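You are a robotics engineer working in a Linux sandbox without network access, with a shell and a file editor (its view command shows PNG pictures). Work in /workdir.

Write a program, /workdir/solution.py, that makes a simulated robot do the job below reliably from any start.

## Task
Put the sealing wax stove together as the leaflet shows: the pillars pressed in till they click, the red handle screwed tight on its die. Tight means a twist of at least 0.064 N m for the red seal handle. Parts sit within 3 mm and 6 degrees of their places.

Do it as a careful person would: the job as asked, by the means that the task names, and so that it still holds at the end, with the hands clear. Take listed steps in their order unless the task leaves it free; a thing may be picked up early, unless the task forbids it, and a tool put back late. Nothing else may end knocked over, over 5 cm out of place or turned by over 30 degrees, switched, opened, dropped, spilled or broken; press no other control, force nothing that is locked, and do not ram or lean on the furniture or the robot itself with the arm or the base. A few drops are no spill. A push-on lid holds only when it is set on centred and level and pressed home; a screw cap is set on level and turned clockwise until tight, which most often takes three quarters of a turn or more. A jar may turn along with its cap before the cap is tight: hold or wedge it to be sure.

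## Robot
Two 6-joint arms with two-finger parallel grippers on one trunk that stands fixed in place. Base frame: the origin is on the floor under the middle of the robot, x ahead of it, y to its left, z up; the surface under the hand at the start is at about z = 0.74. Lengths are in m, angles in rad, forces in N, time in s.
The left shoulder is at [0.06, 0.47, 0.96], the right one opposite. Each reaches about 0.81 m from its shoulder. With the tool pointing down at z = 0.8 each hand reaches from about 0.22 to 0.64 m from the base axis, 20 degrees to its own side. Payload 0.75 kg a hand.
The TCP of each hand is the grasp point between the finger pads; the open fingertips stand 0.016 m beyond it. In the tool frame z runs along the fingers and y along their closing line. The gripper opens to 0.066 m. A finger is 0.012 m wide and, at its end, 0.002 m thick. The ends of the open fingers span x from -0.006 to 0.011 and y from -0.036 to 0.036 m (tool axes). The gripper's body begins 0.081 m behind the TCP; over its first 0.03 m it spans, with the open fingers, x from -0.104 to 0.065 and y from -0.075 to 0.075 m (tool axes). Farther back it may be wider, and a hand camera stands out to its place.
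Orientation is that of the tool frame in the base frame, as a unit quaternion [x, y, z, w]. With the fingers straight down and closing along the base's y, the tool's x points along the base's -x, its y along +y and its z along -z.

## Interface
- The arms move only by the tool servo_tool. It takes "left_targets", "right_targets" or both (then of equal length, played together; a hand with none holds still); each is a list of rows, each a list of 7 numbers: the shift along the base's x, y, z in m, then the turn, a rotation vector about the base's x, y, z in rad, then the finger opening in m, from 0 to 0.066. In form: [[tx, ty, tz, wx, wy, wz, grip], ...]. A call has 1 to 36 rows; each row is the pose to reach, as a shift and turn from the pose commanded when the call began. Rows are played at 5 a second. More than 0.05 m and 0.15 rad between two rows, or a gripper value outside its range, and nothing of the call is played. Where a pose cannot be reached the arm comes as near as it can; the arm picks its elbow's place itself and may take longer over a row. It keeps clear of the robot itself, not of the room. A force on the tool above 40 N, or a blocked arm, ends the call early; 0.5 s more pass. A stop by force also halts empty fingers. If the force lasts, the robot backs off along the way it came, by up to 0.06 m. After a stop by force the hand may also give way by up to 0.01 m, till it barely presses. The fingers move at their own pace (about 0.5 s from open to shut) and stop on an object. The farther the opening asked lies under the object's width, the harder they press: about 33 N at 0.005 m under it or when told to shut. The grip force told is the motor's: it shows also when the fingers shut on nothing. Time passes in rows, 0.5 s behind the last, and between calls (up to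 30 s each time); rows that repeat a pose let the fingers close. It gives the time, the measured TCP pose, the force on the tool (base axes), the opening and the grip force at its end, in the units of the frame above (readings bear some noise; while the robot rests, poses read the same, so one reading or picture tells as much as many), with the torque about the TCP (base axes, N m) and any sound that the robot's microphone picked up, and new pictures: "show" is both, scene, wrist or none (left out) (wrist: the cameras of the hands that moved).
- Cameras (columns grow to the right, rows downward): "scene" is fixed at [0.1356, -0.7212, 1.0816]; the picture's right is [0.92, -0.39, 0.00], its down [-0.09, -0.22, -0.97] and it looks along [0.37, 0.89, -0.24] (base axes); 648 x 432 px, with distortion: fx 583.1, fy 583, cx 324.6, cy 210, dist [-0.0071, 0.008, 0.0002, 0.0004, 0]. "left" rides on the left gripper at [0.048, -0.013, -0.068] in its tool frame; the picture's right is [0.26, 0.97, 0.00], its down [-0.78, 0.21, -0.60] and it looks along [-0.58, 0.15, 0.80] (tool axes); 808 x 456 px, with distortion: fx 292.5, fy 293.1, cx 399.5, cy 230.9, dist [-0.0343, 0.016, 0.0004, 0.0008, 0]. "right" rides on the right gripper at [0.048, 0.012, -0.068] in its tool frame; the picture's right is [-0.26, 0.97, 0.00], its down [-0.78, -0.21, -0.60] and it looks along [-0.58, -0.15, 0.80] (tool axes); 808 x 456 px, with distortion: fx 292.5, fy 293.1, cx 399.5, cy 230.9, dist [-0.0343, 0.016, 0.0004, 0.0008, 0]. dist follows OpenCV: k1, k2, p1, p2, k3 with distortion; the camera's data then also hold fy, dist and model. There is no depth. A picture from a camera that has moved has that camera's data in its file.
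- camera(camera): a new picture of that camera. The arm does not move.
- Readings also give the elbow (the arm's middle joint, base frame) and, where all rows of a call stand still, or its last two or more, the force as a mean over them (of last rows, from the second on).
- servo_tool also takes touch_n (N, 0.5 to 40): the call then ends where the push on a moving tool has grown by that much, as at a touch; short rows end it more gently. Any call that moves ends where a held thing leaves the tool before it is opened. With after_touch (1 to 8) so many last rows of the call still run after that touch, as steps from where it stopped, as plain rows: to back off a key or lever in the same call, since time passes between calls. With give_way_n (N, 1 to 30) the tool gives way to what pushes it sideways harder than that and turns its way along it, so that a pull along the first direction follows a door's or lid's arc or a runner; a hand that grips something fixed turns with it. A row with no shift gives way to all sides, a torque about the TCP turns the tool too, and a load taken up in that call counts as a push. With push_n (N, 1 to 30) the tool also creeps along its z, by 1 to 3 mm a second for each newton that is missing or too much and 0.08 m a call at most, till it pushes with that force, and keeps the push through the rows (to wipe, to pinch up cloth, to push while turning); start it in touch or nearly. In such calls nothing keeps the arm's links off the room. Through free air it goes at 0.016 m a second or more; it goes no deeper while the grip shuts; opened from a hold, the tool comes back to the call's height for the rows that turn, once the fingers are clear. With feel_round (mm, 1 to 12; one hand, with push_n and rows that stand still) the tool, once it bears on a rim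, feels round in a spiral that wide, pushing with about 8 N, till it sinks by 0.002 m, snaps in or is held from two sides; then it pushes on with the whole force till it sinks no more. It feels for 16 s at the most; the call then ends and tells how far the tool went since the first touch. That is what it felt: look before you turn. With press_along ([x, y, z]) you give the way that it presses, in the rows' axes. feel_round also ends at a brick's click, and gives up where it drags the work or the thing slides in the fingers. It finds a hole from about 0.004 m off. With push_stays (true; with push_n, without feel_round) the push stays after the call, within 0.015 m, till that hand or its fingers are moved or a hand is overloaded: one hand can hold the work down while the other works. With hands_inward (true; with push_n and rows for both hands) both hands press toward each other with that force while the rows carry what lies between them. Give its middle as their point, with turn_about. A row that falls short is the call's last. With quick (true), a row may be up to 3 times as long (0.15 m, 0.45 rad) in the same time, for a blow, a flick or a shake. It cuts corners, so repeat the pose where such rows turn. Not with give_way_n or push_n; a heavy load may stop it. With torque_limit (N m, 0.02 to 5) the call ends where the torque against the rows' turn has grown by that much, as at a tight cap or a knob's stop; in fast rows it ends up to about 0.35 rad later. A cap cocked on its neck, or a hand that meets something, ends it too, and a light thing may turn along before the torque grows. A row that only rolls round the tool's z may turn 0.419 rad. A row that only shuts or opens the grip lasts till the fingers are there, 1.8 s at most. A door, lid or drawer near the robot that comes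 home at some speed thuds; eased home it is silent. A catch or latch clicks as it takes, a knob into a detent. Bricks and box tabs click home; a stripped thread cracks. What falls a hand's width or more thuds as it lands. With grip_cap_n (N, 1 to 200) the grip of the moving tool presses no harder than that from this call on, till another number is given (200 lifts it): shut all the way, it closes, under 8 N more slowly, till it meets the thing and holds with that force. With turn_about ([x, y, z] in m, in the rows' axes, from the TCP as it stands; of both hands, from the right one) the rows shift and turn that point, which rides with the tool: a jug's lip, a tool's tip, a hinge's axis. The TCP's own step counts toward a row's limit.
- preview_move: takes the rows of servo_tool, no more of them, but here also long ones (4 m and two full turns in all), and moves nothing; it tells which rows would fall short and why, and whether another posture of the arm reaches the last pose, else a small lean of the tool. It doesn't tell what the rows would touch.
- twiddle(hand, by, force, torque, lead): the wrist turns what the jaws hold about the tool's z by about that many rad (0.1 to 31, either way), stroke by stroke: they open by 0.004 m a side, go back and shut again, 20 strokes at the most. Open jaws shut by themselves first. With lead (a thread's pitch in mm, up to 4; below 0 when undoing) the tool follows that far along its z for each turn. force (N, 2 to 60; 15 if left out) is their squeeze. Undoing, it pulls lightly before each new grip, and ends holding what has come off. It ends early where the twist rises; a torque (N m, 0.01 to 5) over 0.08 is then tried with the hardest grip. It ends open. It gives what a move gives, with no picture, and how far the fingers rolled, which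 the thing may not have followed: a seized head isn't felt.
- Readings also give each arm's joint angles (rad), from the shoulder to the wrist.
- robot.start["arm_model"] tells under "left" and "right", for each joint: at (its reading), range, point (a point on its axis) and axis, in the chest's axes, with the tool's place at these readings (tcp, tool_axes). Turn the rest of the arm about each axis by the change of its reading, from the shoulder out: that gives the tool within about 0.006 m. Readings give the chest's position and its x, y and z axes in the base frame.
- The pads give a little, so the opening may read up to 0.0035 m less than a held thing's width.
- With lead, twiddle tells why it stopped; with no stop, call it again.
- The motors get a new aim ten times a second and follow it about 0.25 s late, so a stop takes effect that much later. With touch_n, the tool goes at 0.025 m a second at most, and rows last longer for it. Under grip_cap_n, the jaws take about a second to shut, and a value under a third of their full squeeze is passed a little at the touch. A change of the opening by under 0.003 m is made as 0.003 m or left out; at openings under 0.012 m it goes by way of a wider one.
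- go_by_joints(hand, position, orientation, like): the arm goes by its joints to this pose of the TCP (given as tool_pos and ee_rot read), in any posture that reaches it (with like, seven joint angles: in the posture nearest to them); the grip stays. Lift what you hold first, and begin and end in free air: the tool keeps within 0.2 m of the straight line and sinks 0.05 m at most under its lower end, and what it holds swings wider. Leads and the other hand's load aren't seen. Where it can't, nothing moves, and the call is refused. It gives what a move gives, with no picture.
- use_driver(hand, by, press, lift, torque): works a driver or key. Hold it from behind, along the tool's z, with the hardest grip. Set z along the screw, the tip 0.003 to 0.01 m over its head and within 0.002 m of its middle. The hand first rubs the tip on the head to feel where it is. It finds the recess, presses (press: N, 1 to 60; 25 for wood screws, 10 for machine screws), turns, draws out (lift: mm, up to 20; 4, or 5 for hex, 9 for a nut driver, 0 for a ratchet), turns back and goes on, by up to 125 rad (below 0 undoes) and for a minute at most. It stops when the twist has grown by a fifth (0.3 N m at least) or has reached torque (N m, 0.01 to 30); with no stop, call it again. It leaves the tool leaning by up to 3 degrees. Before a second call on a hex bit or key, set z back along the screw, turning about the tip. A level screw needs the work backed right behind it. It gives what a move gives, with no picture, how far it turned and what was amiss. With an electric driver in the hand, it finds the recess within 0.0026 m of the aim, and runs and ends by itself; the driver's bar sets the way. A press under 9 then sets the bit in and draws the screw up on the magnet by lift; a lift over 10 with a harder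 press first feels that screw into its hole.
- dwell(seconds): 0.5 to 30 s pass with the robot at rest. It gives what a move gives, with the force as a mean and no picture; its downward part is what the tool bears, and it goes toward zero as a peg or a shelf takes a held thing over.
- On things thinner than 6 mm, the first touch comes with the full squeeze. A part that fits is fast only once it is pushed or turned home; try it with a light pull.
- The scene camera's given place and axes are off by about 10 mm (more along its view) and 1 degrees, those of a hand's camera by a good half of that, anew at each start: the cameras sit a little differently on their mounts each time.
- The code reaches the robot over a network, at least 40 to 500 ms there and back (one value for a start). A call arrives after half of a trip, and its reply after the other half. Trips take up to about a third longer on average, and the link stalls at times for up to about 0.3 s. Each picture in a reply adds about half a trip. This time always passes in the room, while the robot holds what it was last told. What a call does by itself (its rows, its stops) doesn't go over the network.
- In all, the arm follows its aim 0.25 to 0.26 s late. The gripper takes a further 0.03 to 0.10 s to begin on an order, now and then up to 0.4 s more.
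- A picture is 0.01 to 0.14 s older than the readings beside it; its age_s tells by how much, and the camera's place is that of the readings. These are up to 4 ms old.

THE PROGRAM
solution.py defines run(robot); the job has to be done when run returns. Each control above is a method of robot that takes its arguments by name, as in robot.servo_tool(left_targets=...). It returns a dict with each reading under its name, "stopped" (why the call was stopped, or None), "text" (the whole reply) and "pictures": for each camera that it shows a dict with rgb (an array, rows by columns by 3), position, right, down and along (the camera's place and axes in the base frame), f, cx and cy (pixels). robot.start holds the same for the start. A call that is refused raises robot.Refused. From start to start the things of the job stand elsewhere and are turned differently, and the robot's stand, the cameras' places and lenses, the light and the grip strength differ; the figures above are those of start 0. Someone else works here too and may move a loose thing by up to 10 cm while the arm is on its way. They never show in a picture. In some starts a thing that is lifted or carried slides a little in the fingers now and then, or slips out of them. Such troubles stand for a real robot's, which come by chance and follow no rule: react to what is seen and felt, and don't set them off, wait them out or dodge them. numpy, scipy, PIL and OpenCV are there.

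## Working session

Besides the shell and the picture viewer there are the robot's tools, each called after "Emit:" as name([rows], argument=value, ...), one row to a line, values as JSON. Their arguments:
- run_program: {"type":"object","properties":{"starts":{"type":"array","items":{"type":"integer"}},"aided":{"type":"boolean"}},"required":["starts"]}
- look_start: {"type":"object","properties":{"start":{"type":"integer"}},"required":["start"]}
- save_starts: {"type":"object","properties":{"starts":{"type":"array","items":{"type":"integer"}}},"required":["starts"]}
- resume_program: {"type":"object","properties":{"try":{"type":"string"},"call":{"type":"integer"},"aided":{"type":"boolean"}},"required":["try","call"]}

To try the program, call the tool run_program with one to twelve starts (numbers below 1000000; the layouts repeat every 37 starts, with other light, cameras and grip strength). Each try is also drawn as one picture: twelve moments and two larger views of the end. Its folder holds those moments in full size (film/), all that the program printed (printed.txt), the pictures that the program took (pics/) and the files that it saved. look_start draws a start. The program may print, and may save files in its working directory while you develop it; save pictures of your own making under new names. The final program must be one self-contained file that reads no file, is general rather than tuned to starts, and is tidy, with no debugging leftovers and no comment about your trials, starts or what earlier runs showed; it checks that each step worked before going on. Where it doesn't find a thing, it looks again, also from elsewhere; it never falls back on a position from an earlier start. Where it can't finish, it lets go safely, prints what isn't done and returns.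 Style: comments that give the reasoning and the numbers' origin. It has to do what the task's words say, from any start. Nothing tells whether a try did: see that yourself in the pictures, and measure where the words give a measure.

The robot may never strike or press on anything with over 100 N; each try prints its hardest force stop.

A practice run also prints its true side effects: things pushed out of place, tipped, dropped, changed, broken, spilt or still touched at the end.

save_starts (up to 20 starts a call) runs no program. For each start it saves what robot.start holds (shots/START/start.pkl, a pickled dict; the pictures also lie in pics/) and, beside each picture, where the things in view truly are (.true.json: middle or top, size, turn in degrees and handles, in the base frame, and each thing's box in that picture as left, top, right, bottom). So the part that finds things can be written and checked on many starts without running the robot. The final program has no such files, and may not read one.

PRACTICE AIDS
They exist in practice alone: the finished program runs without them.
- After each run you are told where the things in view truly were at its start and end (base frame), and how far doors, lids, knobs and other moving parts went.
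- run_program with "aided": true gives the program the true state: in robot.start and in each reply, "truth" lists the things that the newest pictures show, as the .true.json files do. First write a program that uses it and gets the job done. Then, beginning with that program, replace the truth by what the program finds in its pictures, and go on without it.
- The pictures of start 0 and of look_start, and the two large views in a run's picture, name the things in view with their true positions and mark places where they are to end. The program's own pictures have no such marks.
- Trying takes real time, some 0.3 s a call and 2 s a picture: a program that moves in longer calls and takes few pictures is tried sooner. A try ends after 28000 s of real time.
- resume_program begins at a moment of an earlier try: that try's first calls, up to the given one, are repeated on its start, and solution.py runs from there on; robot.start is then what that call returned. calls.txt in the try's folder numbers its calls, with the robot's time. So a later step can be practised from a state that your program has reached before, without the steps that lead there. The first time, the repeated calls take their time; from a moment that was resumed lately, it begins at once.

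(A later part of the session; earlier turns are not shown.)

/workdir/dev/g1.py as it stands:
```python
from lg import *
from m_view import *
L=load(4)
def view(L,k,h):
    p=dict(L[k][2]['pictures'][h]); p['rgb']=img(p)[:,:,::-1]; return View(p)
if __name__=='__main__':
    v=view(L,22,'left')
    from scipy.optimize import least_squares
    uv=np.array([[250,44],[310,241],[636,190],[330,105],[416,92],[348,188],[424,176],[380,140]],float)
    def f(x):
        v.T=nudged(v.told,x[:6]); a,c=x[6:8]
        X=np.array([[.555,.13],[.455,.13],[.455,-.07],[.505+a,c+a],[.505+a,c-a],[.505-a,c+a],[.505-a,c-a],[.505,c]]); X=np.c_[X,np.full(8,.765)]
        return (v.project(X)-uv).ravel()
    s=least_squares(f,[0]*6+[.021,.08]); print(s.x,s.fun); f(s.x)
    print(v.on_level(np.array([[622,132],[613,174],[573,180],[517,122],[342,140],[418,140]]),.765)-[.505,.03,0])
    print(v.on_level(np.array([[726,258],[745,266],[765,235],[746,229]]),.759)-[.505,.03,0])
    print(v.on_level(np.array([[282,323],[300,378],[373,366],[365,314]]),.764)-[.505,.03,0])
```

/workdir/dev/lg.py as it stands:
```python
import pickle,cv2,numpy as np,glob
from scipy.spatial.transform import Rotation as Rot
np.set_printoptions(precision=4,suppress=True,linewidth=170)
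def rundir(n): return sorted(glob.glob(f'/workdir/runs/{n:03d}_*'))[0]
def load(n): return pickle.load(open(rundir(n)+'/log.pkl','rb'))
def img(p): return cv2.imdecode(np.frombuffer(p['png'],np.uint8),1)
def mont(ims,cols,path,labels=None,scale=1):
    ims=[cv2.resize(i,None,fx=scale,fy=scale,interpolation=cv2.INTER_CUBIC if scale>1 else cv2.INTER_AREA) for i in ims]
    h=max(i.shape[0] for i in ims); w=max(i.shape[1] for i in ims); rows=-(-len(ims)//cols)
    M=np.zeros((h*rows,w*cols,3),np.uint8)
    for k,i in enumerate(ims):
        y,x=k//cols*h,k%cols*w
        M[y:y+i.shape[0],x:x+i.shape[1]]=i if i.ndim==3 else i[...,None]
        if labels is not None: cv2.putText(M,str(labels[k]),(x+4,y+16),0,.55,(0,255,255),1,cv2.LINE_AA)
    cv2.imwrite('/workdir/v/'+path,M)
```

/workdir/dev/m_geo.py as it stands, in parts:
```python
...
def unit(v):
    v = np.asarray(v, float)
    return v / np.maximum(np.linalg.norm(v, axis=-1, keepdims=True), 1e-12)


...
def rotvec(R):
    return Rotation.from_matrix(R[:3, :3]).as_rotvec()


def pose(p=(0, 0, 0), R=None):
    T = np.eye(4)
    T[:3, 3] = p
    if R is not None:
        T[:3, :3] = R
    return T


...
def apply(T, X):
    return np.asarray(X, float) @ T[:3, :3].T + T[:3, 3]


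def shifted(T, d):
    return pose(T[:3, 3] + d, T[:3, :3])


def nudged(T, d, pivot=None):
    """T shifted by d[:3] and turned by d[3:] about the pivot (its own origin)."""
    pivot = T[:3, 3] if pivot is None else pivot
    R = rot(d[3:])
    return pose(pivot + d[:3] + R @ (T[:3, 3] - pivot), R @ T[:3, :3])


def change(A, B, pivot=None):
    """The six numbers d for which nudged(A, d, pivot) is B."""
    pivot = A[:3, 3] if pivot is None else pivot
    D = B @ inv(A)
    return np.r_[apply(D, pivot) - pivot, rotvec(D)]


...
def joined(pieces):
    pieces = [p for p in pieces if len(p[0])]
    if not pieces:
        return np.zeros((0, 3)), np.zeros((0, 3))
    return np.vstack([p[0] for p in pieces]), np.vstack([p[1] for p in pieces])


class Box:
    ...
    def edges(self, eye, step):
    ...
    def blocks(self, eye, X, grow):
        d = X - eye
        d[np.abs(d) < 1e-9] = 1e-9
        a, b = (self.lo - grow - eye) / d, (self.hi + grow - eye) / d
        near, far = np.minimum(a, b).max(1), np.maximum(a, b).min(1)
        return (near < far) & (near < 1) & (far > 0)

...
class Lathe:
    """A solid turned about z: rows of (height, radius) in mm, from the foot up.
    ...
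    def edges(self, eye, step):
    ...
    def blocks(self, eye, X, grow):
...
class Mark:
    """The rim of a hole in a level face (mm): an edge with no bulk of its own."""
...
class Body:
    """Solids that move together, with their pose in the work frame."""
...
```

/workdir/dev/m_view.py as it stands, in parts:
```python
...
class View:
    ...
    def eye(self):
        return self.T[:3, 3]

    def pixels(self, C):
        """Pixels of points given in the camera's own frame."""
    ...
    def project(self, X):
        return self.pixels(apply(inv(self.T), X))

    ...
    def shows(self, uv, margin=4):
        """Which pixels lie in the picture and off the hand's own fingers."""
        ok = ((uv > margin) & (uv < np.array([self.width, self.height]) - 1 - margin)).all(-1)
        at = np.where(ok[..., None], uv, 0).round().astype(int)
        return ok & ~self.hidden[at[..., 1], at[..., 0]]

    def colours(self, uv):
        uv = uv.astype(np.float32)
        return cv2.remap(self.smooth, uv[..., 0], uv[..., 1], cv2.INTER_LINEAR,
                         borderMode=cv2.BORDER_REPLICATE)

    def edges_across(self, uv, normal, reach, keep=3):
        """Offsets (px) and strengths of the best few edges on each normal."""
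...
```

```bash
cd /workdir/dev; cat > g2.py <<'E'
from g1 import *
from scipy.optimize import least_squares
O=np.array([.505,.03,.747])
G0=dict(bz=18,hy=50,ha=21,hr=3.4,rr=19.8,px=-25,py=-70,ps=12.5,fy=-22,fr=3,
 rx0=-100,rx1=10,ry0=190,ry1=290,rz=10,fe=2,wz=-1,pr=6,pz=55,sr=3,
 hob_r=14,hob_h=4,hob_a=21,kx=30,ky=-240,ks=17,kz=12,kr=8,sx=-115,sy=-205,sa=12,sb=4,sz=11,lx=35,ly=10,lw=3)
def scene(g):
    g=type('G',(),g)
    B=[Body('base',[Box((-50,50),(-100,100),(0,g.bz),False),Mark(0,g.hy,g.bz,g.rr),Mark(g.px,g.py,g.bz,g.ps,True)]+[Mark(a*g.ha,g.hy+b*g.ha,g.bz,g.hr) for a in(-1,1) for b in(-1,1)]+[Lathe([(g.bz,g.fr),(58,g.fr)],(),(0,g.fy))])]
    B.append(Body('felt',[Box((-210+g.fe,110-g.fe),(-320+g.fe,360-g.fe),(-.01,0),False)]))
    B.append(Body('rack',[Box((g.rx0,g.rx1),(g.ry0,g.ry1),(0,g.rz),False)]))
    for x in(-80,-10):
        for y in(210,270): B.append(Body('p',[Lathe([(g.rz,g.pr),(g.pz,g.pr)],(1,),(x,y)),Lathe([(g.pz,g.sr),(63,g.sr)],(1,),(x,y))]))
    B.append(Body('hob',[Box((-168,-112),(82,138),(12,17)),Mark(-140,110,17,g.hob_r)]+[Mark(-140+a*g.hob_a,110+b*g.hob_a,17,g.hob_h) for a in(-1,1) for b in(-1,1)]))
    B.append(Body('blk',[Box((g.kx-g.ks,g.kx+g.ks),(g.ky-g.ks,g.ky+g.ks),(0,g.kz),False),Mark(g.kx,g.ky,g.kz,g.kr)]))
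    B.append(Body('rest',[Box((g.sx-g.sa,g.sx+g.sa),(g.sy-g.sb,g.sy+g.sb),(0,g.sz),False)]))
    B.append(Body('rails',[Box((-140-g.lx,-140+g.lx),(110+s*g.ly-g.lw,110+s*g.ly+g.lw),(0,12),False) for s in(-1,1)]))
    return B
def fingermask(L,h):
    ims=[img(o['pictures'][h]).max(2) for n,k,o,t in L if t=='view' and h in o.get('pictures',{})]
    m=np.percentile(ims,85,axis=0)<75
    return cv2.dilate(m.astype(np.uint8),np.ones((9,9)))>0
def samples(v,B,step=.004):
    out=[]
    for b in B:
        X,T=b.edges(v.eye,step*(3 if b.name=='felt' else 1)); X=apply(b.T,X); T=T@b.T[:3,:3].T
        ok=v.shows(v.project(X))&(apply(inv(v.T),X)[:,2]>.02)
        for o in B:
            if o is not b: ok&=~o.blocks(v.eye,X)
        out.append((X[ok],T[ok]))
    X,T=joined(out); uv=v.project(X); t=unit(v.project(X+T*1e-4)-uv)
    return X,T,uv,np.c_[-t[:,1],t[:,0]]
def track(v,B,sched=(14,8,5,3,2),sig=(.01,.05)):
    T0=v.T.copy()
    for reach in sched:
        X,T,uv,n=samples(v,B); off,st=v.edges_across(uv,n,reach)
        for it in range(4):
            cur=((v.project(X)-uv)*n).sum(1)
            r=off-cur[:,None]; s=reach/3
            w=np.minimum(st/.25,1)*(st>.04)/(1+(r/s)**2)**2
            k=w.argmax(1); r=r[np.arange(len(r)),k]; w=w.max(1)
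            J=np.stack([((v.pixels(apply(inv(nudged(v.T,d)),X))-uv)*n).sum(1)-cur for d in np.eye(6)*1e-5],1)/1e-5
            P=np.diag(1/np.repeat(sig,3)**2)
            v.T=nudged(v.T,np.linalg.solve(J.T@(J*w[:,None])+P,J.T@(w*r)+P@change(v.T,T0)))
    return (w>.3).mean(),np.sqrt((w*r*r).sum()/w.sum()),len(w)
def coarse(v,B):
    X,T,uv,n=samples(v,B,.006)
    g=cv2.GaussianBlur(v.rgb,(0,0),2); lv=25+g.mean(2,keepdims=True)
    gx=cv2.Sobel(g,-1,1,0)/8/lv; gy=cv2.Sobel(g,-1,0,1)/8/lv
    A=np.dstack([(gx*gx).sum(2),(gx*gy).sum(2),(gy*gy).sum(2)]); A/=(A[...,:1]+A[...,2:]+.03**2); A[v.hidden]=0
    C=apply(inv(v.T),X); res=[]
    W=np.c_[n[:,0]**2-n[:,1]**2*.5,3*n[:,0]*n[:,1],n[:,1]**2-n[:,0]**2*.5]
    gr=np.radians(np.arange(-8,8.1,.7))
    for c in np.radians(np.arange(-6,6.1,2)):
        ws=np.array([[a,b,c] for a in gr for b in gr]); Rs=Rot.from_rotvec(ws).as_matrix()
        q=v.pixels(np.einsum('nj,kji->kni',C,Rs)).astype(np.float32)
        sc=(cv2.remap(A,q[...,0],q[...,1],cv2.INTER_LINEAR)*W).sum((1,2)); res.append((sc.max(),ws[sc.argmax()]))
    return [v.T@pose(R=rot(w)) for s,w in sorted(res,key=lambda a:-a[0])[:3]]
def draw(v,B,z=1,box=None,step=.002):
    X,T,uv,n=samples(v,B,step)
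    im=(255*(v.rgb[:,:,::-1]/255)**.7).astype(np.uint8)
    if box is not None: im=im[box[1]:box[3],box[0]:box[2]]; uv=uv-box[:2]
    im=cv2.resize(im,None,fx=z,fy=z,interpolation=cv2.INTER_CUBIC)
    for u in (uv+.5)*z-.5: cv2.circle(im,tuple((u*16).astype(int)),12,(0,255,0),-1,cv2.LINE_AA,4)
    return im
def ortho(v,x,y,z,s=4):
    xs=np.arange(x[0],x[1],1/s); ys=np.arange(y[0],y[1],1/s); X=np.stack(np.broadcast_arrays(xs[None,:],ys[:,None],z),-1)*MM
    im=v.colours(v.project(X))[:,:,::-1].clip(0,255).astype(np.uint8).copy()
    for a in range(-400,400,10):
        if x[0]<a<x[1]: cv2.line(im,((a-x[0])*s,0),((a-x[0])*s,999),(0,255,255),1); cv2.putText(im,str(a),((a-x[0])*s,12),0,.35,(255,255,255))
        if y[0]<a<y[1]: cv2.line(im,(0,(a-y[0])*s),(999,(a-y[0])*s),(0,255,255),1); cv2.putText(im,str(a),(0,(a-y[0])*s),0,.35,(255,255,255))
    return im
if __name__=='__main__':
    B=scene(G0); FM={h:fingermask(L,h) for h in('left','right')}; V={}
    for k,(n,kw,o,t) in enumerate(L):
        if t!='view': continue
        h='left' if 'left_targets' in kw else 'right'
        if h not in o.get('pictures',{}): continue
        v=view(L,k,h); v.hidden=FM[h]; v.T=v.told=shifted(v.told,-O); best=[]
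        for T in coarse(v,B):
            v.T=T; q=track(v,B); best.append((q[0]*q[2],q,v.T))
        _,q,v.T=max(best,key=lambda a:a[0]); V[k]=(h,v.T)
        d=change(v.told,v.T); print(k,h,np.round(q,2),np.round(d[:3]*1e3,1),np.round(d[3:]/DEG,1))
        V[k]=v
    pickle.dump({k:v.T for k,v in V.items()},open('T4.pkl','wb'))
    mont([ortho(V[52],(-10,70),(-280,-200),12),ortho(V[35],(-160,-80),(-250,-170),11),ortho(V[15],(-190,-90),(70,150),12),ortho(V[12],(-120,30),(170,310),10,3)],4,'b.png')
    mont([draw(V[k],B) for k in (13,22,30,48)],2,'a.png')
E
python3 g2.py
```

```text
12 left [  0.5    0.37 711.  ] [ 8.1  4.7 -4.5] [-0.1  0.4 -0.4]
13 left [  0.59   0.3  583.  ] [10.6  7.2 -7.4] [-0.8  0.7 -0.4]
14 left [  0.49   0.35 582.  ] [10.7  6.5 -6.1] [-0.3  0.6 -0.4]
15 left [  0.31   0.39 880.  ] [8.6 0.4 3.5] [0.7 2.2 0.8]
16 left [  0.28   0.39 672.  ] [ 3.8 -0.3  4.7] [1.2 2.3 1.7]
17 left [  0.66   0.33 316.  ] [ 7.6  4.6 -9.5] [-0.4 -1.  -0.8]
18 left [  0.59   0.31 281.  ] [10.7  4.3 -7.2] [-0.4 -0.7 -0.7]
19 left [  0.3    0.26 222.  ] [10.5  3.1  3.8] [1.2 2.6 0.9]
20 left [  0.77   0.24 231.  ] [13.3  4.3 -6.5] [-0.4  0.7 -0.7]
21 left [  0.42   0.4  448.  ] [ 8.5 -4.1 -7.2] [-1.5  1.8 -0.3]
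22 left [  0.24   0.44 581.  ] [-0.5 -0.9  0.4] [-1.5  0.7 -0.6]
23 left [  0.24   0.35 443.  ] [-4.3 -2.4  1.2] [-0.3 -1.6  0.7]
24 left [  0.3    0.41 532.  ] [-2.6  3.2 -4. ] [-2.3  1.1 -0.1]
25 left [  0.58   0.26 287.  ] [ 8.2 -9.8 -4. ] [ 0.4  1.2 -0.7]
26 left [  0.87   0.19 187.  ] [15.1  2.9 -5.3] [-0.2  0.4 -0.8]
27 left [  0.38   0.32 295.  ] [-3.2  1.2 -1.1] [ 2.  -0.2  1. ]
28 left [ 0.84  0.05 38.  ] [0.1 0.  0.1] [-0.3  6.8  6.2]
29 left [   0.61    0.32 1007.  ] [11.3  5.9 -8. ] [-0.7  0.7 -0.7]
30 right [  0.58   0.31 631.  ] [ 0.2 -5.4 -0.5] [-0.5  0.6  1.9]
31 right [  0.72   0.25 401.  ] [-0.1 -4.3  0.7] [-1.3  0.5  1.5]
32 right [  0.62   0.29 321.  ] [-0.6 -3.8 -0.4] [-1.4 -0.   1.5]
33 right [  0.74   0.21 238.  ] [-2.5 -0.7 -0.4] [-0.6  0.4  1.8]
34 right [  0.7    0.24 235.  ] [-0.2  0.5  0.6] [ 0.1 -0.4  1.5]
35 right [  0.71   0.25 393.  ] [ 0.1 -3.6  1. ] [-1.3  0.5  1.5]
36 right [  0.63   0.3  861.  ] [ 3.8 -2.4  1.8] [-1.3 -0.1  1.5]
37 right [  0.56   0.26 246.  ] [-0.6 -1.6  0. ] [-0.5  0.7  1.5]
38 right [  0.54   0.25 161.  ] [ 0.1 -1.4  1.3] [-0.8  0.8  1.5]
39 right [ 0.72  0.12 29.  ] [-2.9 -2.1  2.5] [-0.1  1.4  1.3]
40 right [  0.43   0.32 316.  ] [4.3 0.3 4. ] [-0.7  1.1  1.3]
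41 right [  0.56   0.26 224.  ] [-0.3 -1.6  0. ] [-0.5  0.8  1.6]
42 right [  0.73   0.25 543.  ] [ 1.4 -3.2  1.8] [-1.2  0.8  1.7]
43 right [  0.73   0.28 408.  ] [ 1.9 -4.   1.1] [-1.2  0.6  1.7]
44 right [  0.71   0.22 228.  ] [-0.9 -1.4  0.7] [-0.5  0.9  1.8]
45 right [  0.61   0.34 393.  ] [ 4.5 -1.6  3.6] [-1.6  0.1  1.5]
46 right [  0.71   0.27 507.  ] [ 1.3 -3.4  0.9] [-1.1  0.6  1.7]
47 right [  0.43   0.31 101.  ] [-7.6 -6.6 -1.9] [-1.  -2.   2.7]
48 right [  0.59   0.27 165.  ] [-0.9 -2.3  1.4] [-0.8  0.6  1.5]
49 right [ 0.98  0.13 51.  ] [ 12.8  -6.3 -15.4] [-0.   1.3  1.6]
50 right [  0.71   0.25 471.  ] [ 3.8 -0.9  1.9] [-0.9  0.4  1.6]
51 right [  0.28   0.37 141.  ] [-4.7 -2.1 -4.1] [-2.5 -1.7  2.7]
52 right [  0.43   0.31 153.  ] [-1.1 -3.  -2.3] [ 0.5 -0.7  2.7]
53 right [  0.77   0.22 479.  ] [ 1.2 -1.8  1.7] [-0.7  1.1  1.8]
54 left [  0.66   0.3  757.  ] [11.9  6.4 -8.3] [-0.7  0.6 -0.5]
55 left [  0.62   0.29 652.  ] [11.5  5.8 -7.7] [-0.6  0.7 -0.3]
56 left [  0.64   0.31 797.  ] [11.6  6.3 -8.5] [-0.7  0.7 -0.5]
```

View /workdir/v/a.png

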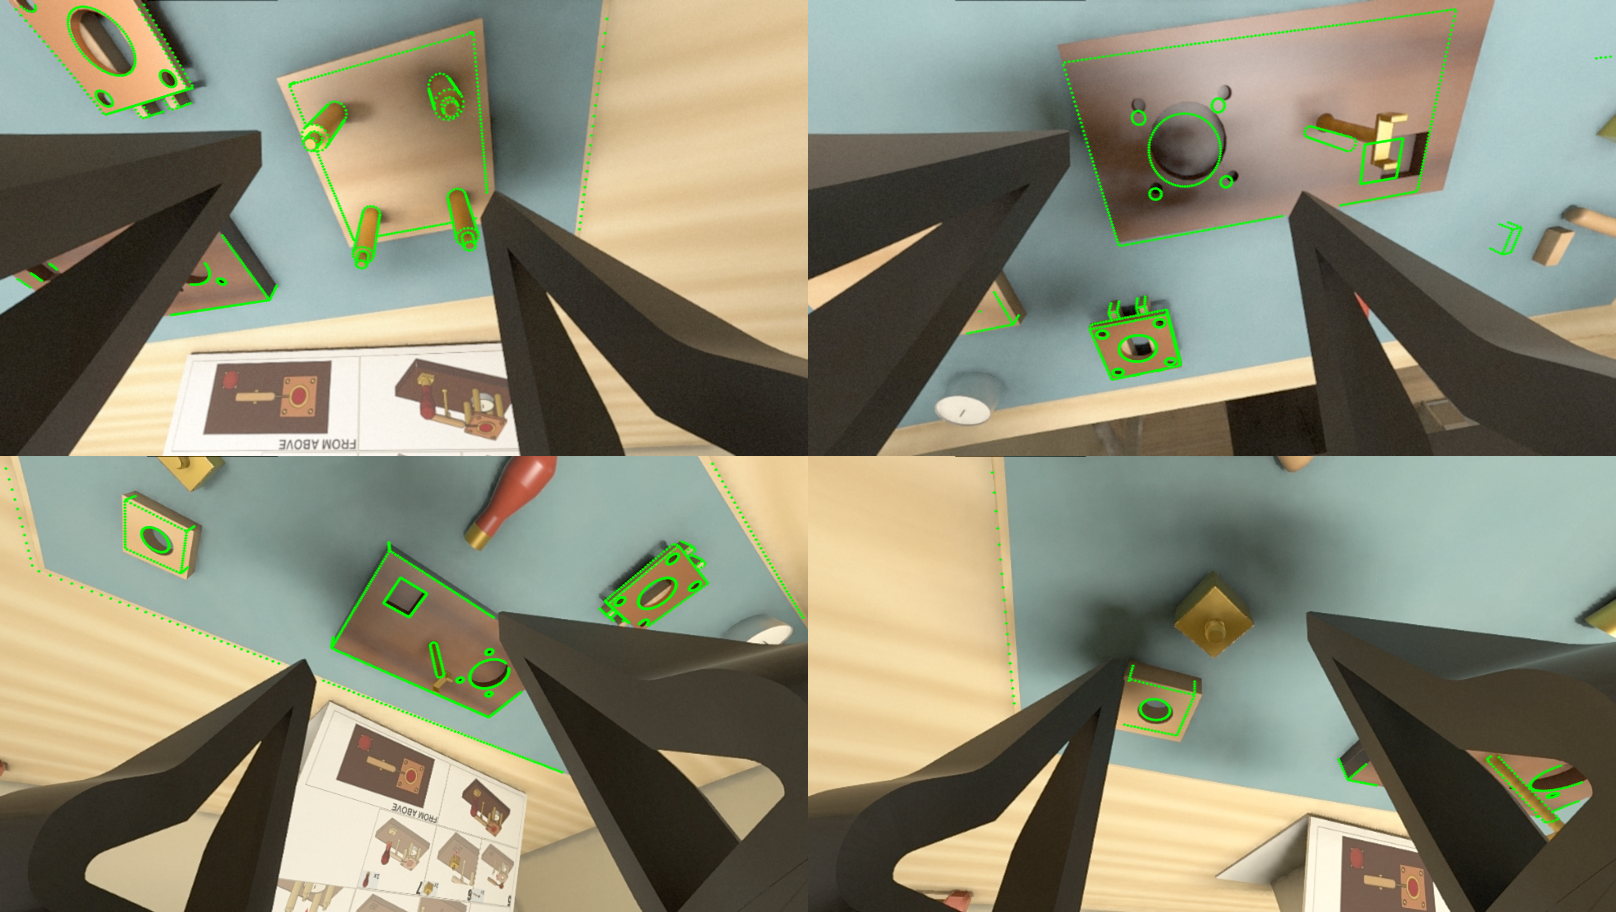

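View /workdir/v/b.png

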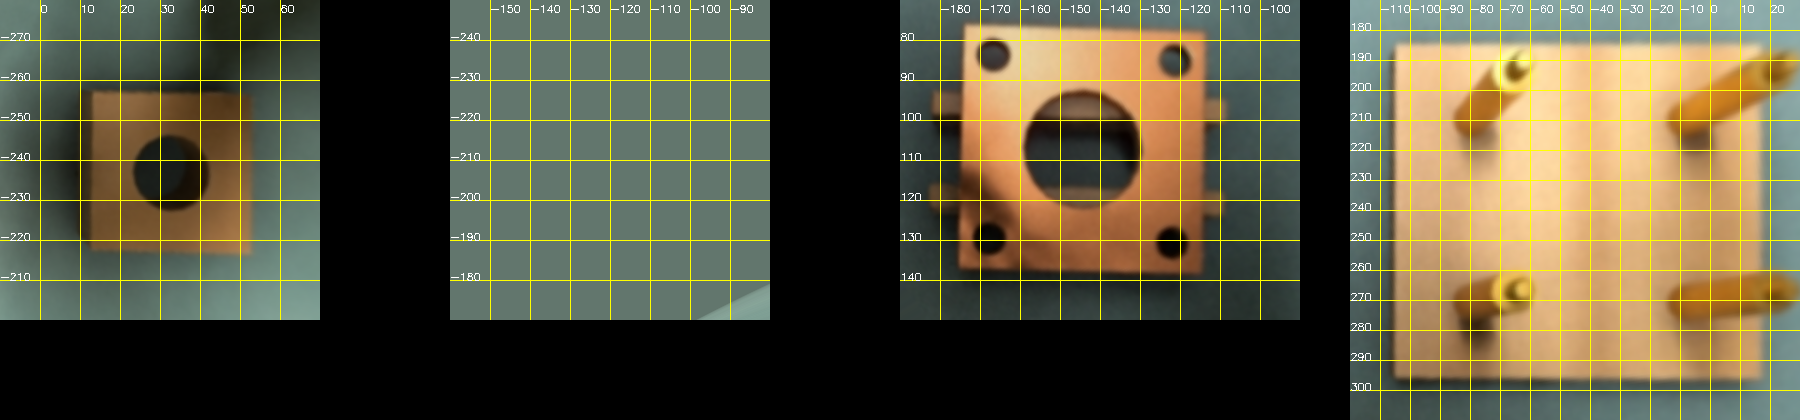

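```bash
cd /workdir/dev; cat > g3.py <<'E'
from g2 import *
import scipy.sparse as sp
G=dict(G0); G.update(rx0=-105,rx1=15,ry0=185,ry1=295,ks=20,kr=9,fe=4,sy=-200,sx=-115,sa=15,sb=5,sz=10,lx=35,ly=11)
FM={h:fingermask(L,h) for h in('left','right')}; T4=pickle.load(open('T4.pkl','rb')); V={};H={}
for k in T4:
    h='left' if 'left_targets' in L[k][1] else 'right'
    v=view(L,k,h); v.hidden=FM[h]; v.told=shifted(v.told,-O); V[k]=v; H[k]=h
B=scene(G)
for h,ref in(('left',29),('right',42)):
    X=inv(V[ref].told)@T4[ref]
    for k,v in V.items():
        if H[k]!=h: continue
        v.T=v.told@X; best=[]
        for T in coarse(v,B)+[v.told@X,T4[k]]:
            v.T=T; q=track(v,B,sig=(.005,.03)); best.append((q[0]*q[2],q,v.T))
        _,q,v.T=max(best,key=lambda a:a[0]); v.q=q
V={k:v for k,v in V.items() if v.q[2]>150}
names=list(G)
def resid(v,B,e):
    # signed pixel distance from measured edge points to nearest model sample tangent
    X,T,uv,n=samples_all(v,B); return uv,n
def samples_all(v,B,step=.004):
    return samples(v,B,step)
from scipy.spatial import cKDTree
for rnd,reach in enumerate((6,5,4,3,2,2,2)):
    B=scene(G); Bs=[scene({**G,n:G[n]+.02}) for n in names]
    A=np.zeros((len(names),)*2); bb=np.zeros(len(names)); st=[]
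    for k,v in V.items():
        X,T,uv,n=samples(v,B); off,s=v.edges_across(uv,n,reach)
        w=np.minimum(s/.25,1)*(s>.04)/(1+(off/(reach/3))**2)**2; j=w.argmax(1); r=off[np.arange(len(j)),j]; w=w.max(1)
        Jc=np.stack([((v.pixels(apply(inv(nudged(v.T,d)),X))-uv)*n).sum(1) for d in np.eye(6)*1e-5],1)/1e-5
        Jg=np.zeros((len(X),len(names)))
        for i,B2 in enumerate(Bs):
            X2=np.vstack([np.vstack([s_.edges(v.eye,.004*(3 if b.name=='felt' else 1))[0] for s_ in b.solids]) for b in B2])
            d,ix=cKDTree(X2).query(X); dd=((v.project(X2[ix])-uv)*n).sum(1)/.02; dd[d>2e-3]=0; dd[(d>4e-5)&(np.abs(dd)>8)]=0; Jg[:,i]=dd
        Hc=Jc.T@(Jc*w[:,None])+np.eye(6)*1e3; Hg=Jc.T@(Jg*w[:,None]); bc=Jc.T@(w*r); Hi=np.linalg.inv(Hc)
        A+=Jg.T@(Jg*w[:,None])-Hg.T@Hi@Hg; bb+=Jg.T@(w*r)-Hg.T@Hi@bc; st.append((v,Hi,Hg,bc))
    dg=np.linalg.solve(A+np.eye(len(names))*.3,bb)
    for n,d in zip(names,dg): G[n]+=d
    for v,Hi,Hg,bc in st: v.T=nudged(v.T,Hi@(bc-Hg@dg))
print({n:round(float(G[n]),2) for n in names})
B=scene(G)
for k,v in V.items():
    q=track(v,B,(3,2)); d=inv(v.told)@v.T; w=change(v.told,v.T)
    print(k,H[k],np.round(q,2),np.round(w[:3]*1e3,1),np.round(w[3:]/DEG,1),'cam',np.round(d[:3,3]*1e3,1),np.round(rotvec(d)/DEG,1))
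pickle.dump({k:v.T for k,v in V.items()},open('T4b.pkl','wb'))
mont([draw(V[k],B) for k in (16,23,36,48)],2,'a.png')
E
time python3 g3.py
```

```text
{'bz': 18.06, 'hy': 49.96, 'ha': 21.03, 'hr': 3.16, 'rr': 19.55, 'px': -24.99, 'py': -70.07, 'ps': 12.59, 'fy': -22.07, 'fr': 2.94, 'rx0': -104.99, 'rx1': 15.02, 'ry0': 185.0, 'ry1': 294.97, 'rz': 11.08, 'fe': 4.94, 'wz': -1.0, 'pr': 5.83, 'pz': 55.2, 'sr': 2.76, 'hob_r': 13.41, 'hob_h': 3.57, 'hob_a': 21.0, 'kx': 29.92, 'ky': -240.03, 'ks': 19.93, 'kz': 14.03, 'kr': 9.35, 'sx': -113.24, 'sy': -198.59, 'sa': 14.63, 'sb': 3.91, 'sz': 11.83, 'lx': 34.82, 'ly': 10.96, 'lw': 2.84}
12 left [  0.86   0.2  728.  ] [10.5  7.6 -7.2] [-0.8  0.7 -0.6] cam [ 9.7  2.7 10.9] [ 0.5 -1.1 -0.1]
13 left [  0.84   0.23 592.  ] [10.6  7.2 -7.1] [-0.8  0.7 -0.5] cam [ 9.5  2.8 10.7] [ 0.5 -1.  -0.1]
14 left [  0.87   0.23 588.  ] [11.6  7.  -7.5] [-0.7  0.7 -0.5] cam [10.3  2.8 11.3] [ 0.5 -1.  -0.1]
15 left [  0.87   0.23 858.  ] [12.9  4.6 -7.4] [-0.5  1.  -0.5] cam [10.9  2.5 10.8] [ 0.6 -1.1 -0.1]
16 left [  0.83   0.24 661.  ] [12.8  4.5 -7.6] [-0.5  0.9 -0.5] cam [10.7  2.2 11. ] [ 0.5 -1.  -0.2]
17 left [  0.88   0.16 328.  ] [13.   4.8 -6.9] [-0.5  0.7 -0.8] cam [10.5  1.9 11.1] [ 0.4 -1.1 -0. ]
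18 left [  0.88   0.14 277.  ] [13.9  4.6 -6.3] [-0.4  0.7 -0.8] cam [10.8  2.1 11.5] [ 0.5 -1.  -0.1]
19 left [  0.86   0.18 212.  ] [13.7  4.4 -6.6] [-0.4  0.6 -0.7] cam [10.6  1.8 11.6] [ 0.4 -0.9 -0.1]
20 left [  0.83   0.18 228.  ] [13.1  4.5 -6.8] [-0.5  0.6 -0.7] cam [10.4  1.7 11.3] [ 0.3 -1.  -0. ]
21 left [  0.81   0.21 442.  ] [ 8.5 -8.6 -6.3] [ 0.1  1.6 -0.8] cam [ 9.1 -1.2 10.1] [-0.4 -1.7 -0.6]
22 left [  0.82   0.24 560.  ] [-5.2 -6.2 -9.6] [ 1.2  1.2 -0.5] cam [ 5.6 -0.6 11.2] [-1.4 -1.1 -0.1]
23 left [  0.72   0.25 403.  ] [-4.  -6.9 -9.9] [ 1.3  1.  -0.3] cam [ 5.2 -0.7 11.6] [-1.3 -1.1 -0.3]
24 left [  0.84   0.22 529.  ] [-3.7 -7.2 -9.6] [ 1.4  1.  -0.3] cam [ 5.2 -0.9 11.4] [-1.3 -1.1 -0.3]
25 left [  0.86   0.19 296.  ] [ 8.7 -9.7 -3.7] [ 0.4  1.4 -0.8] cam [ 8.8 -1.8 10.2] [-0.4 -1.5 -0.6]
26 left [  0.92   0.14 226.  ] [15.1  2.9 -5.1] [-0.2  0.5 -0.8] cam [11.1  1.7 11.7] [ 0.4 -0.9 -0.1]
27 left [  0.92   0.15 252.  ] [  4.9  10.  -12. ] [ 0.5 -0.1 -0.3] cam [ 7.9  3.6 13.9] [-0.3 -0.1  0.5]
29 left [   0.85    0.23 1023.  ] [11.   5.8 -7.5] [-0.7  0.8 -0.6] cam [ 9.4  2.3 10.8] [ 0.5 -1.1 -0. ]
30 right [  0.92   0.18 635.  ] [ 0.5 -3.   2.5] [-1.2  0.9  1.7] cam [-2.7  1.1 -2.7] [ 1.4  0.7 -1.5]
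31 right [  0.83   0.2  404.  ] [ 0.1 -4.4  0.9] [-1.3  0.6  1.5] cam [-3.7 -0.2 -2.6] [ 1.3  0.7 -1.5]
32 right [  0.79   0.18 323.  ] [ 0.2 -4.3  0.8] [-1.3  0.6  1.5] cam [-3.6 -0.2 -2.4] [ 1.3  0.7 -1.5]
33 right [  0.83   0.13 243.  ] [-2.2 -0.7  0.1] [-0.6  0.6  1.7] cam [-2.  -0.2 -1.1] [ 0.5  0.3 -1.8]
34 right [  0.8    0.18 241.  ] [1.1 1.9 1. ] [-0.4  0.   1.6] cam [-0.3 -1.8 -1.7] [-0.2  0.7 -1.5]
35 right [  0.8   0.2 394. ] [ 0.3 -3.7  1.2] [-1.3  0.6  1.5] cam [-3.2  0.2 -2.2] [ 1.3  0.7 -1.5]
36 right [  0.82   0.22 897.  ] [ 3.8 -2.2  2. ] [-1.4 -0.1  1.4] cam [-3.3 -1.6 -3.2] [ 0.9  1.5 -1. ]
37 right [  0.9    0.15 253.  ] [ 0.4 -1.9  3.9] [-0.9  1.2  1.5] cam [-1.8  2.4 -3.2] [ 1.5  0.7 -1.4]
38 right [  0.93   0.15 169.  ] [ 0.3 -2.6  3.5] [-0.9  1.1  1.5] cam [-2.4  2.  -3. ] [ 1.4  0.6 -1.4]
40 right [  0.78   0.2  295.  ] [ 4.2 -1.6  3.5] [-1.1  0.4  1.5] cam [-4.   0.3 -4. ] [ 0.9  1.4 -0.8]
41 right [  0.93   0.16 230.  ] [ 0.2 -1.9  3.7] [-0.8  1.2  1.5] cam [-1.7  2.  -3.2] [ 1.4  0.7 -1.4]
42 right [  0.91   0.18 546.  ] [ 1.4 -3.   2.3] [-1.3  0.8  1.7] cam [-3.1  0.9 -2.4] [ 1.5  0.7 -1.5]
43 right [  0.92   0.17 413.  ] [ 1.8 -3.8  2. ] [-1.3  0.8  1.6] cam [-4.   0.7 -2.3] [ 1.5  0.7 -1.5]
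44 right [  0.99   0.14 233.  ] [-0.8 -0.8  1.2] [-0.6  1.   1.6] cam [-1.   0.8 -1.1] [ 0.5  0.  -1.9]
45 right [  0.91   0.17 394.  ] [ 5.1 -1.9  1.9] [-1.2  0.1  1.6] cam [-3.6 -2.1 -3.9] [ 1.   1.5 -0.9]
46 right [  0.9    0.17 510.  ] [ 1.4 -3.   2.2] [-1.2  0.9  1.7] cam [-3.2  0.8 -2.3] [ 1.5  0.7 -1.5]
48 right [  0.89   0.18 172.  ] [-0.2 -2.5  2.9] [-0.9  1.1  1.5] cam [-2.2  1.3 -2.8] [ 1.3  0.6 -1.4]
50 right [  0.86   0.23 498.  ] [ 3.7 -1.9  2.9] [-1.   0.4  1.6] cam [-3.5 -0.1 -3.7] [ 0.9  1.4 -0.9]
51 right [  0.89   0.11 152.  ] [ 0.4 -2.   3.7] [-0.8  1.3  1.6] cam [-1.9  2.2 -3.1] [ 1.5  0.7 -1.4]
52 right [  0.99   0.17 161.  ] [-0.6 -2.1  3.6] [-0.7  1.1  1.6] cam [-1.8  1.5 -3.5] [ 1.3  0.7 -1.4]
53 right [  0.9    0.16 546.  ] [ 0.8 -1.4  4.1] [-0.9  1.2  1.7] cam [-1.5  2.5 -3.3] [ 1.5  0.8 -1.5]
54 left [  0.87   0.22 762.  ] [11.5  6.3 -7.3] [-0.6  0.8 -0.5] cam [ 9.9  2.6 11. ] [ 0.5 -1.  -0.1]
55 left [  0.89   0.21 654.  ] [11.6  6.  -7.4] [-0.6  0.7 -0.4] cam [ 9.7  2.7 11.2] [ 0.5 -0.9 -0.2]
56 left [  0.87   0.22 807.  ] [11.3  6.2 -7.6] [-0.7  0.8 -0.5] cam [ 9.7  2.6 11. ] [ 0.5 -1.  -0.1]
real	1m36.897s
user	1m37.217s
sys	0m1.903s
```

View /workdir/v/a.png

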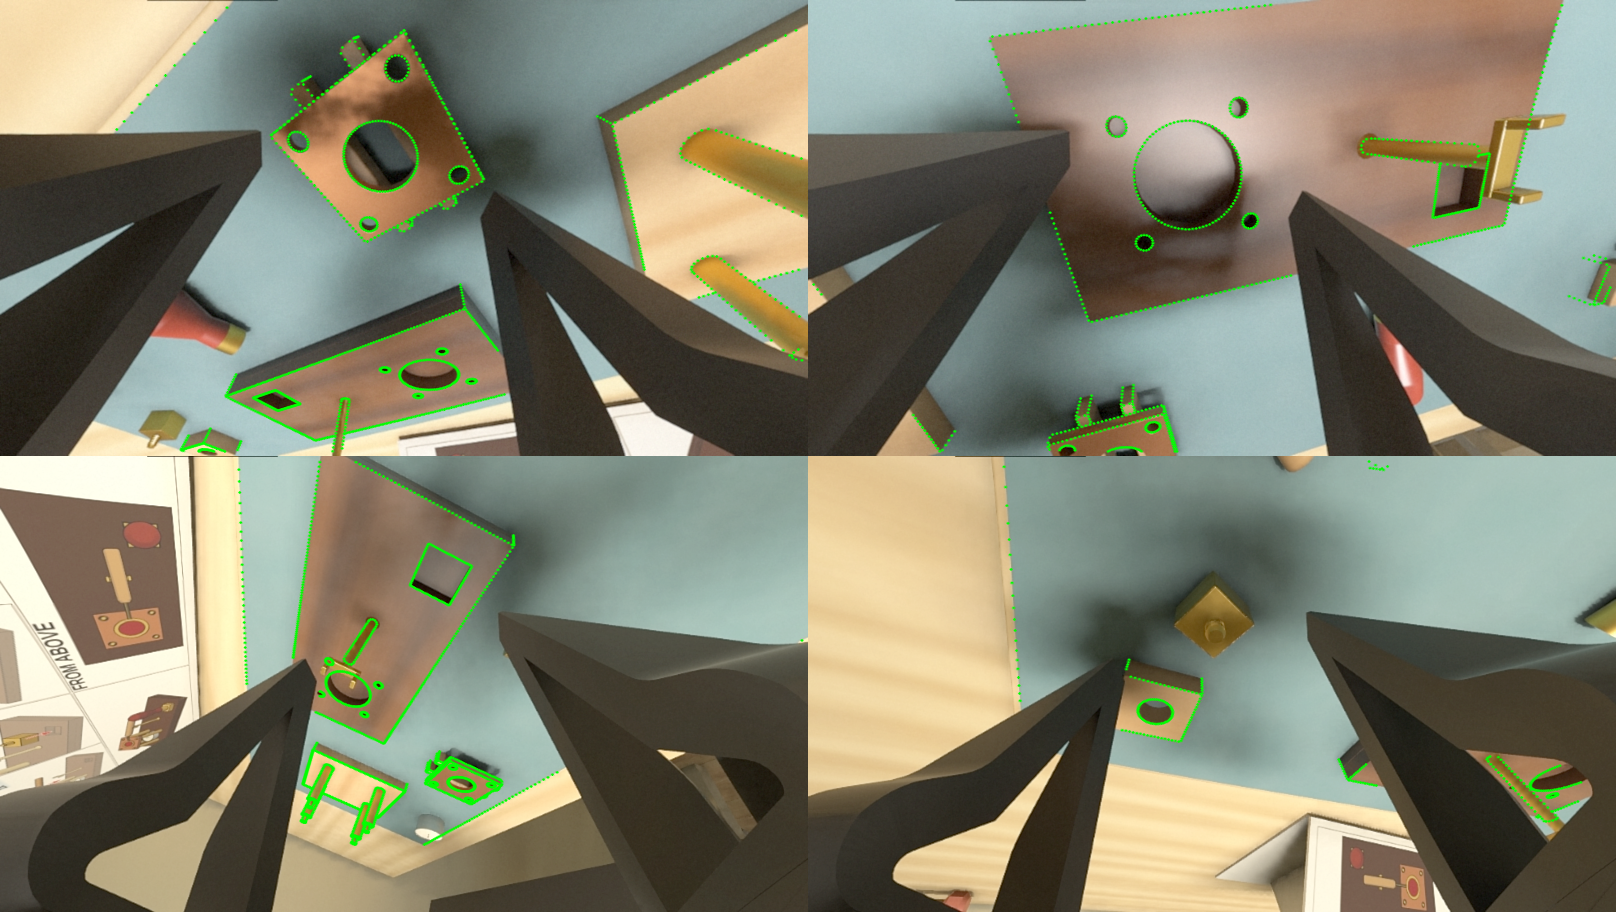

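```bash
cd /workdir/dev; cat > g4.py <<'E'
from g2 import *
T4=pickle.load(open('T4b.pkl','rb'))
def V(k):
    h='left' if 'left_targets' in L[k][1] else 'right'
    v=view(L,k,h); v.told=shifted(v.told,-O); v.T=T4[k]; return v
def plane(v,c,ex,ey,x,y,s=5,g=5):
    xs=np.arange(x[0],x[1],1/s); ys=np.arange(y[0],y[1],1/s)
    X=(np.array(c)+xs[None,:,None]*ex+ys[:,None,None]*ey)*MM
    im=(255*(v.colours(v.project(X))[:,:,::-1].clip(0,255)/255)**.7).astype(np.uint8).copy()
    for a in range(-400,400,g):
        for b in range(-400,400,g):
            if x[0]<a<x[1] and y[0]<b<y[1]: cv2.circle(im,((a-x[0])*s,(b-y[0])*s),1,(0,255,255),-1)
        if a%10==0:
            if x[0]<a<x[1]: cv2.putText(im,str(a),((a-x[0])*s-8,12),0,.35,(255,255,255))
            if y[0]<a<y[1]: cv2.putText(im,str(a),(0,(a-y[0])*s+4),0,.35,(255,255,255))
    return im
def crop(v,c,r,z):
    u=v.project(np.array(c)*MM); M=np.float32([[z,0,r*z-u[0]*z],[0,z,r*z-u[1]*z]])
    return cv2.warpAffine((255*(v.rgb[:,:,::-1]/255)**.7).astype(np.uint8),M,(2*r*z,2*r*z),flags=cv2.INTER_CUBIC)
if __name__=='__main__':
    a=np.radians(64); d=np.array([np.cos(a),np.sin(a),0])
    ims=[crop(V(k),[-118,-49,12],66,3) for k in(43,44,45,16)]+[crop(V(k),[-31,-229,12],66,3) for k in(48,50,38)]+[crop(V(55),[-171,253,10],66,3)]
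    ims+=[crop(V(k),[-118,-274,7],100,2) for k in(38,40,48)]+[crop(V(23),[0,-22,60],66,3)]
    mont(ims,4,'a.png')
E
python3 g4.py
```

```text
(no output)
```

View /workdir/v/a.png

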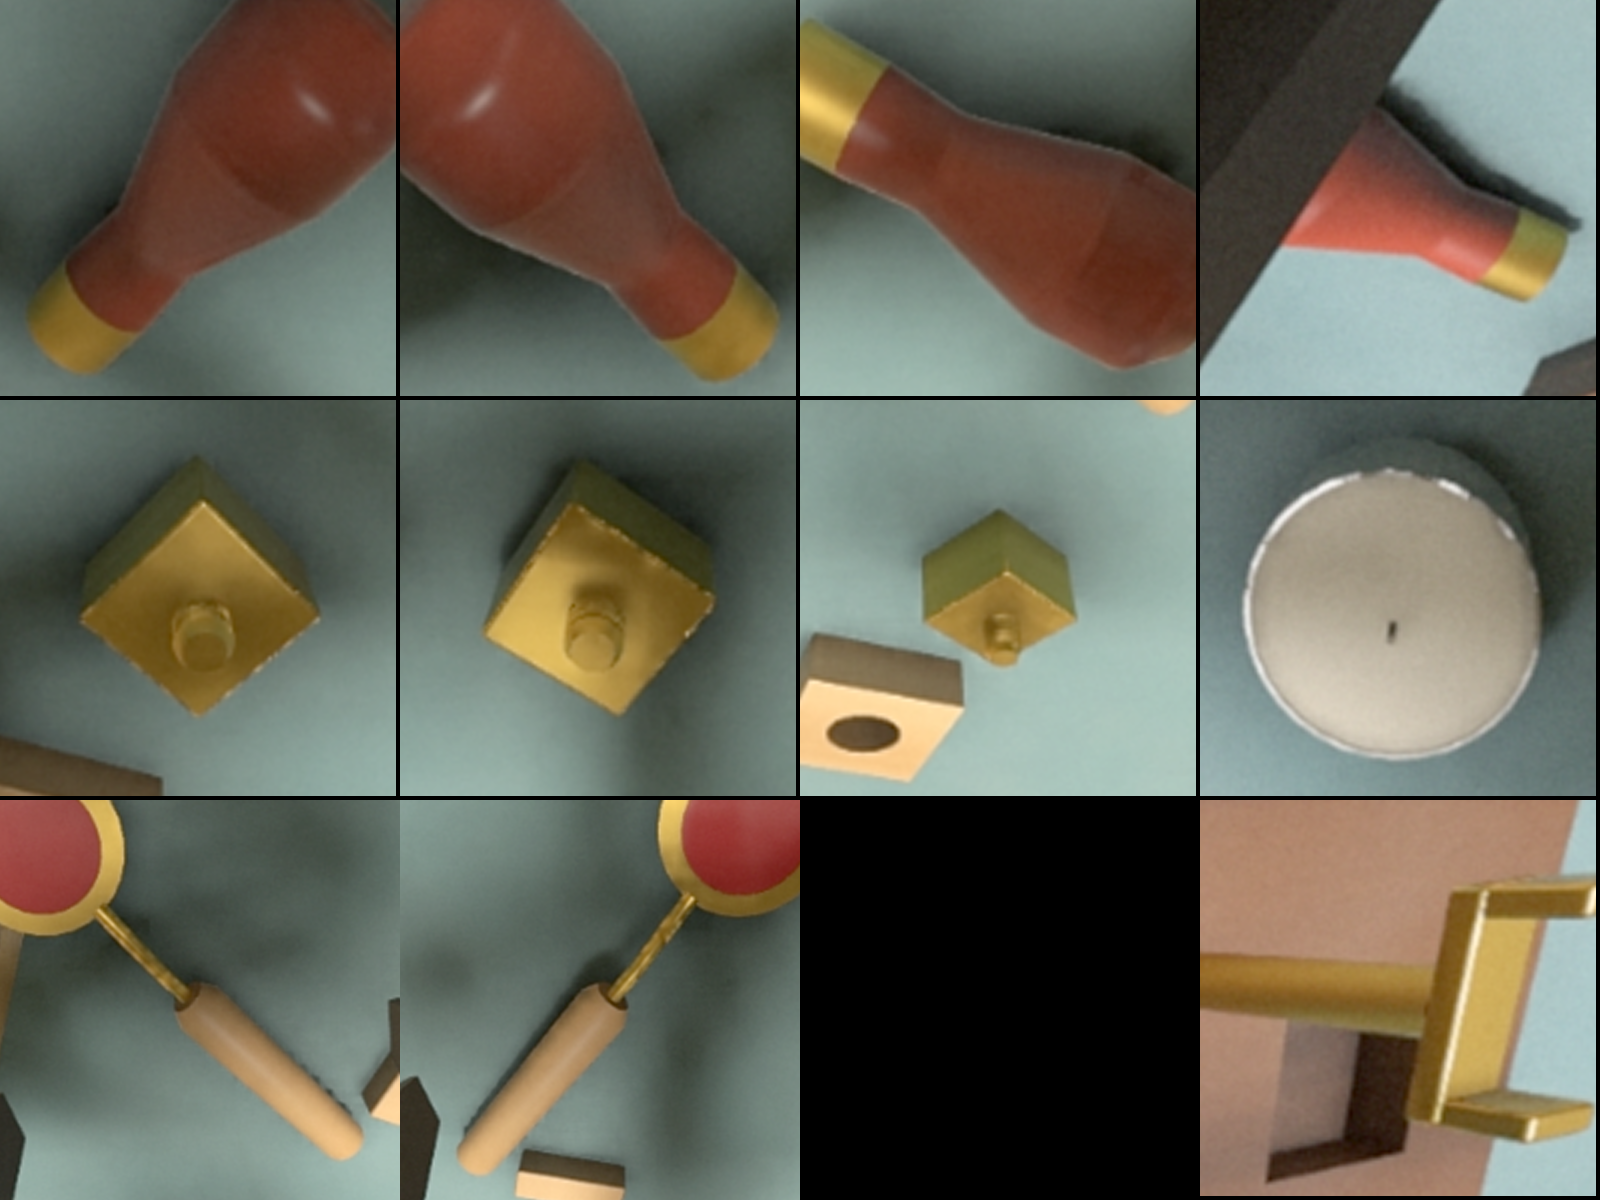

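```bash
cd /workdir/dev; python3 -c "
from lg import *
L=load(4)
def br(i): return (255*np.clip(i/150.,0,1)**.6).astype(np.uint8)
a=np.median([img(o['pictures']['left']) for n,k,o,t in L if t=='view' and 'left' in o.get('pictures',{})],axis=0)
b=np.median([img(o['pictures']['right']) for n,k,o,t in L if t=='view' and 'right' in o.get('pictures',{})],axis=0)
ims=[cv2.resize(br(a),None,fx=2,fy=2,interpolation=cv2.INTER_CUBIC)[200:]]
for x in range(0,808,50): cv2.putText(ims[0],str(x),(2*x,12),0,.4,(0,0,255))
for y in range(100,456,50): cv2.putText(ims[0],str(y),(0,2*y-200),0,.4,(0,0,255))
c=cv2.resize(br(a)[110:260,170:570],None,fx=4,fy=4,interpolation=cv2.INTER_CUBIC)
M=np.zeros((1312,1616,3),np.uint8); M[:712]=ims[0]; M[712:,:1600]=c
cv2.imwrite('../v/a.png',M)
"
```

```text
(no output)
```

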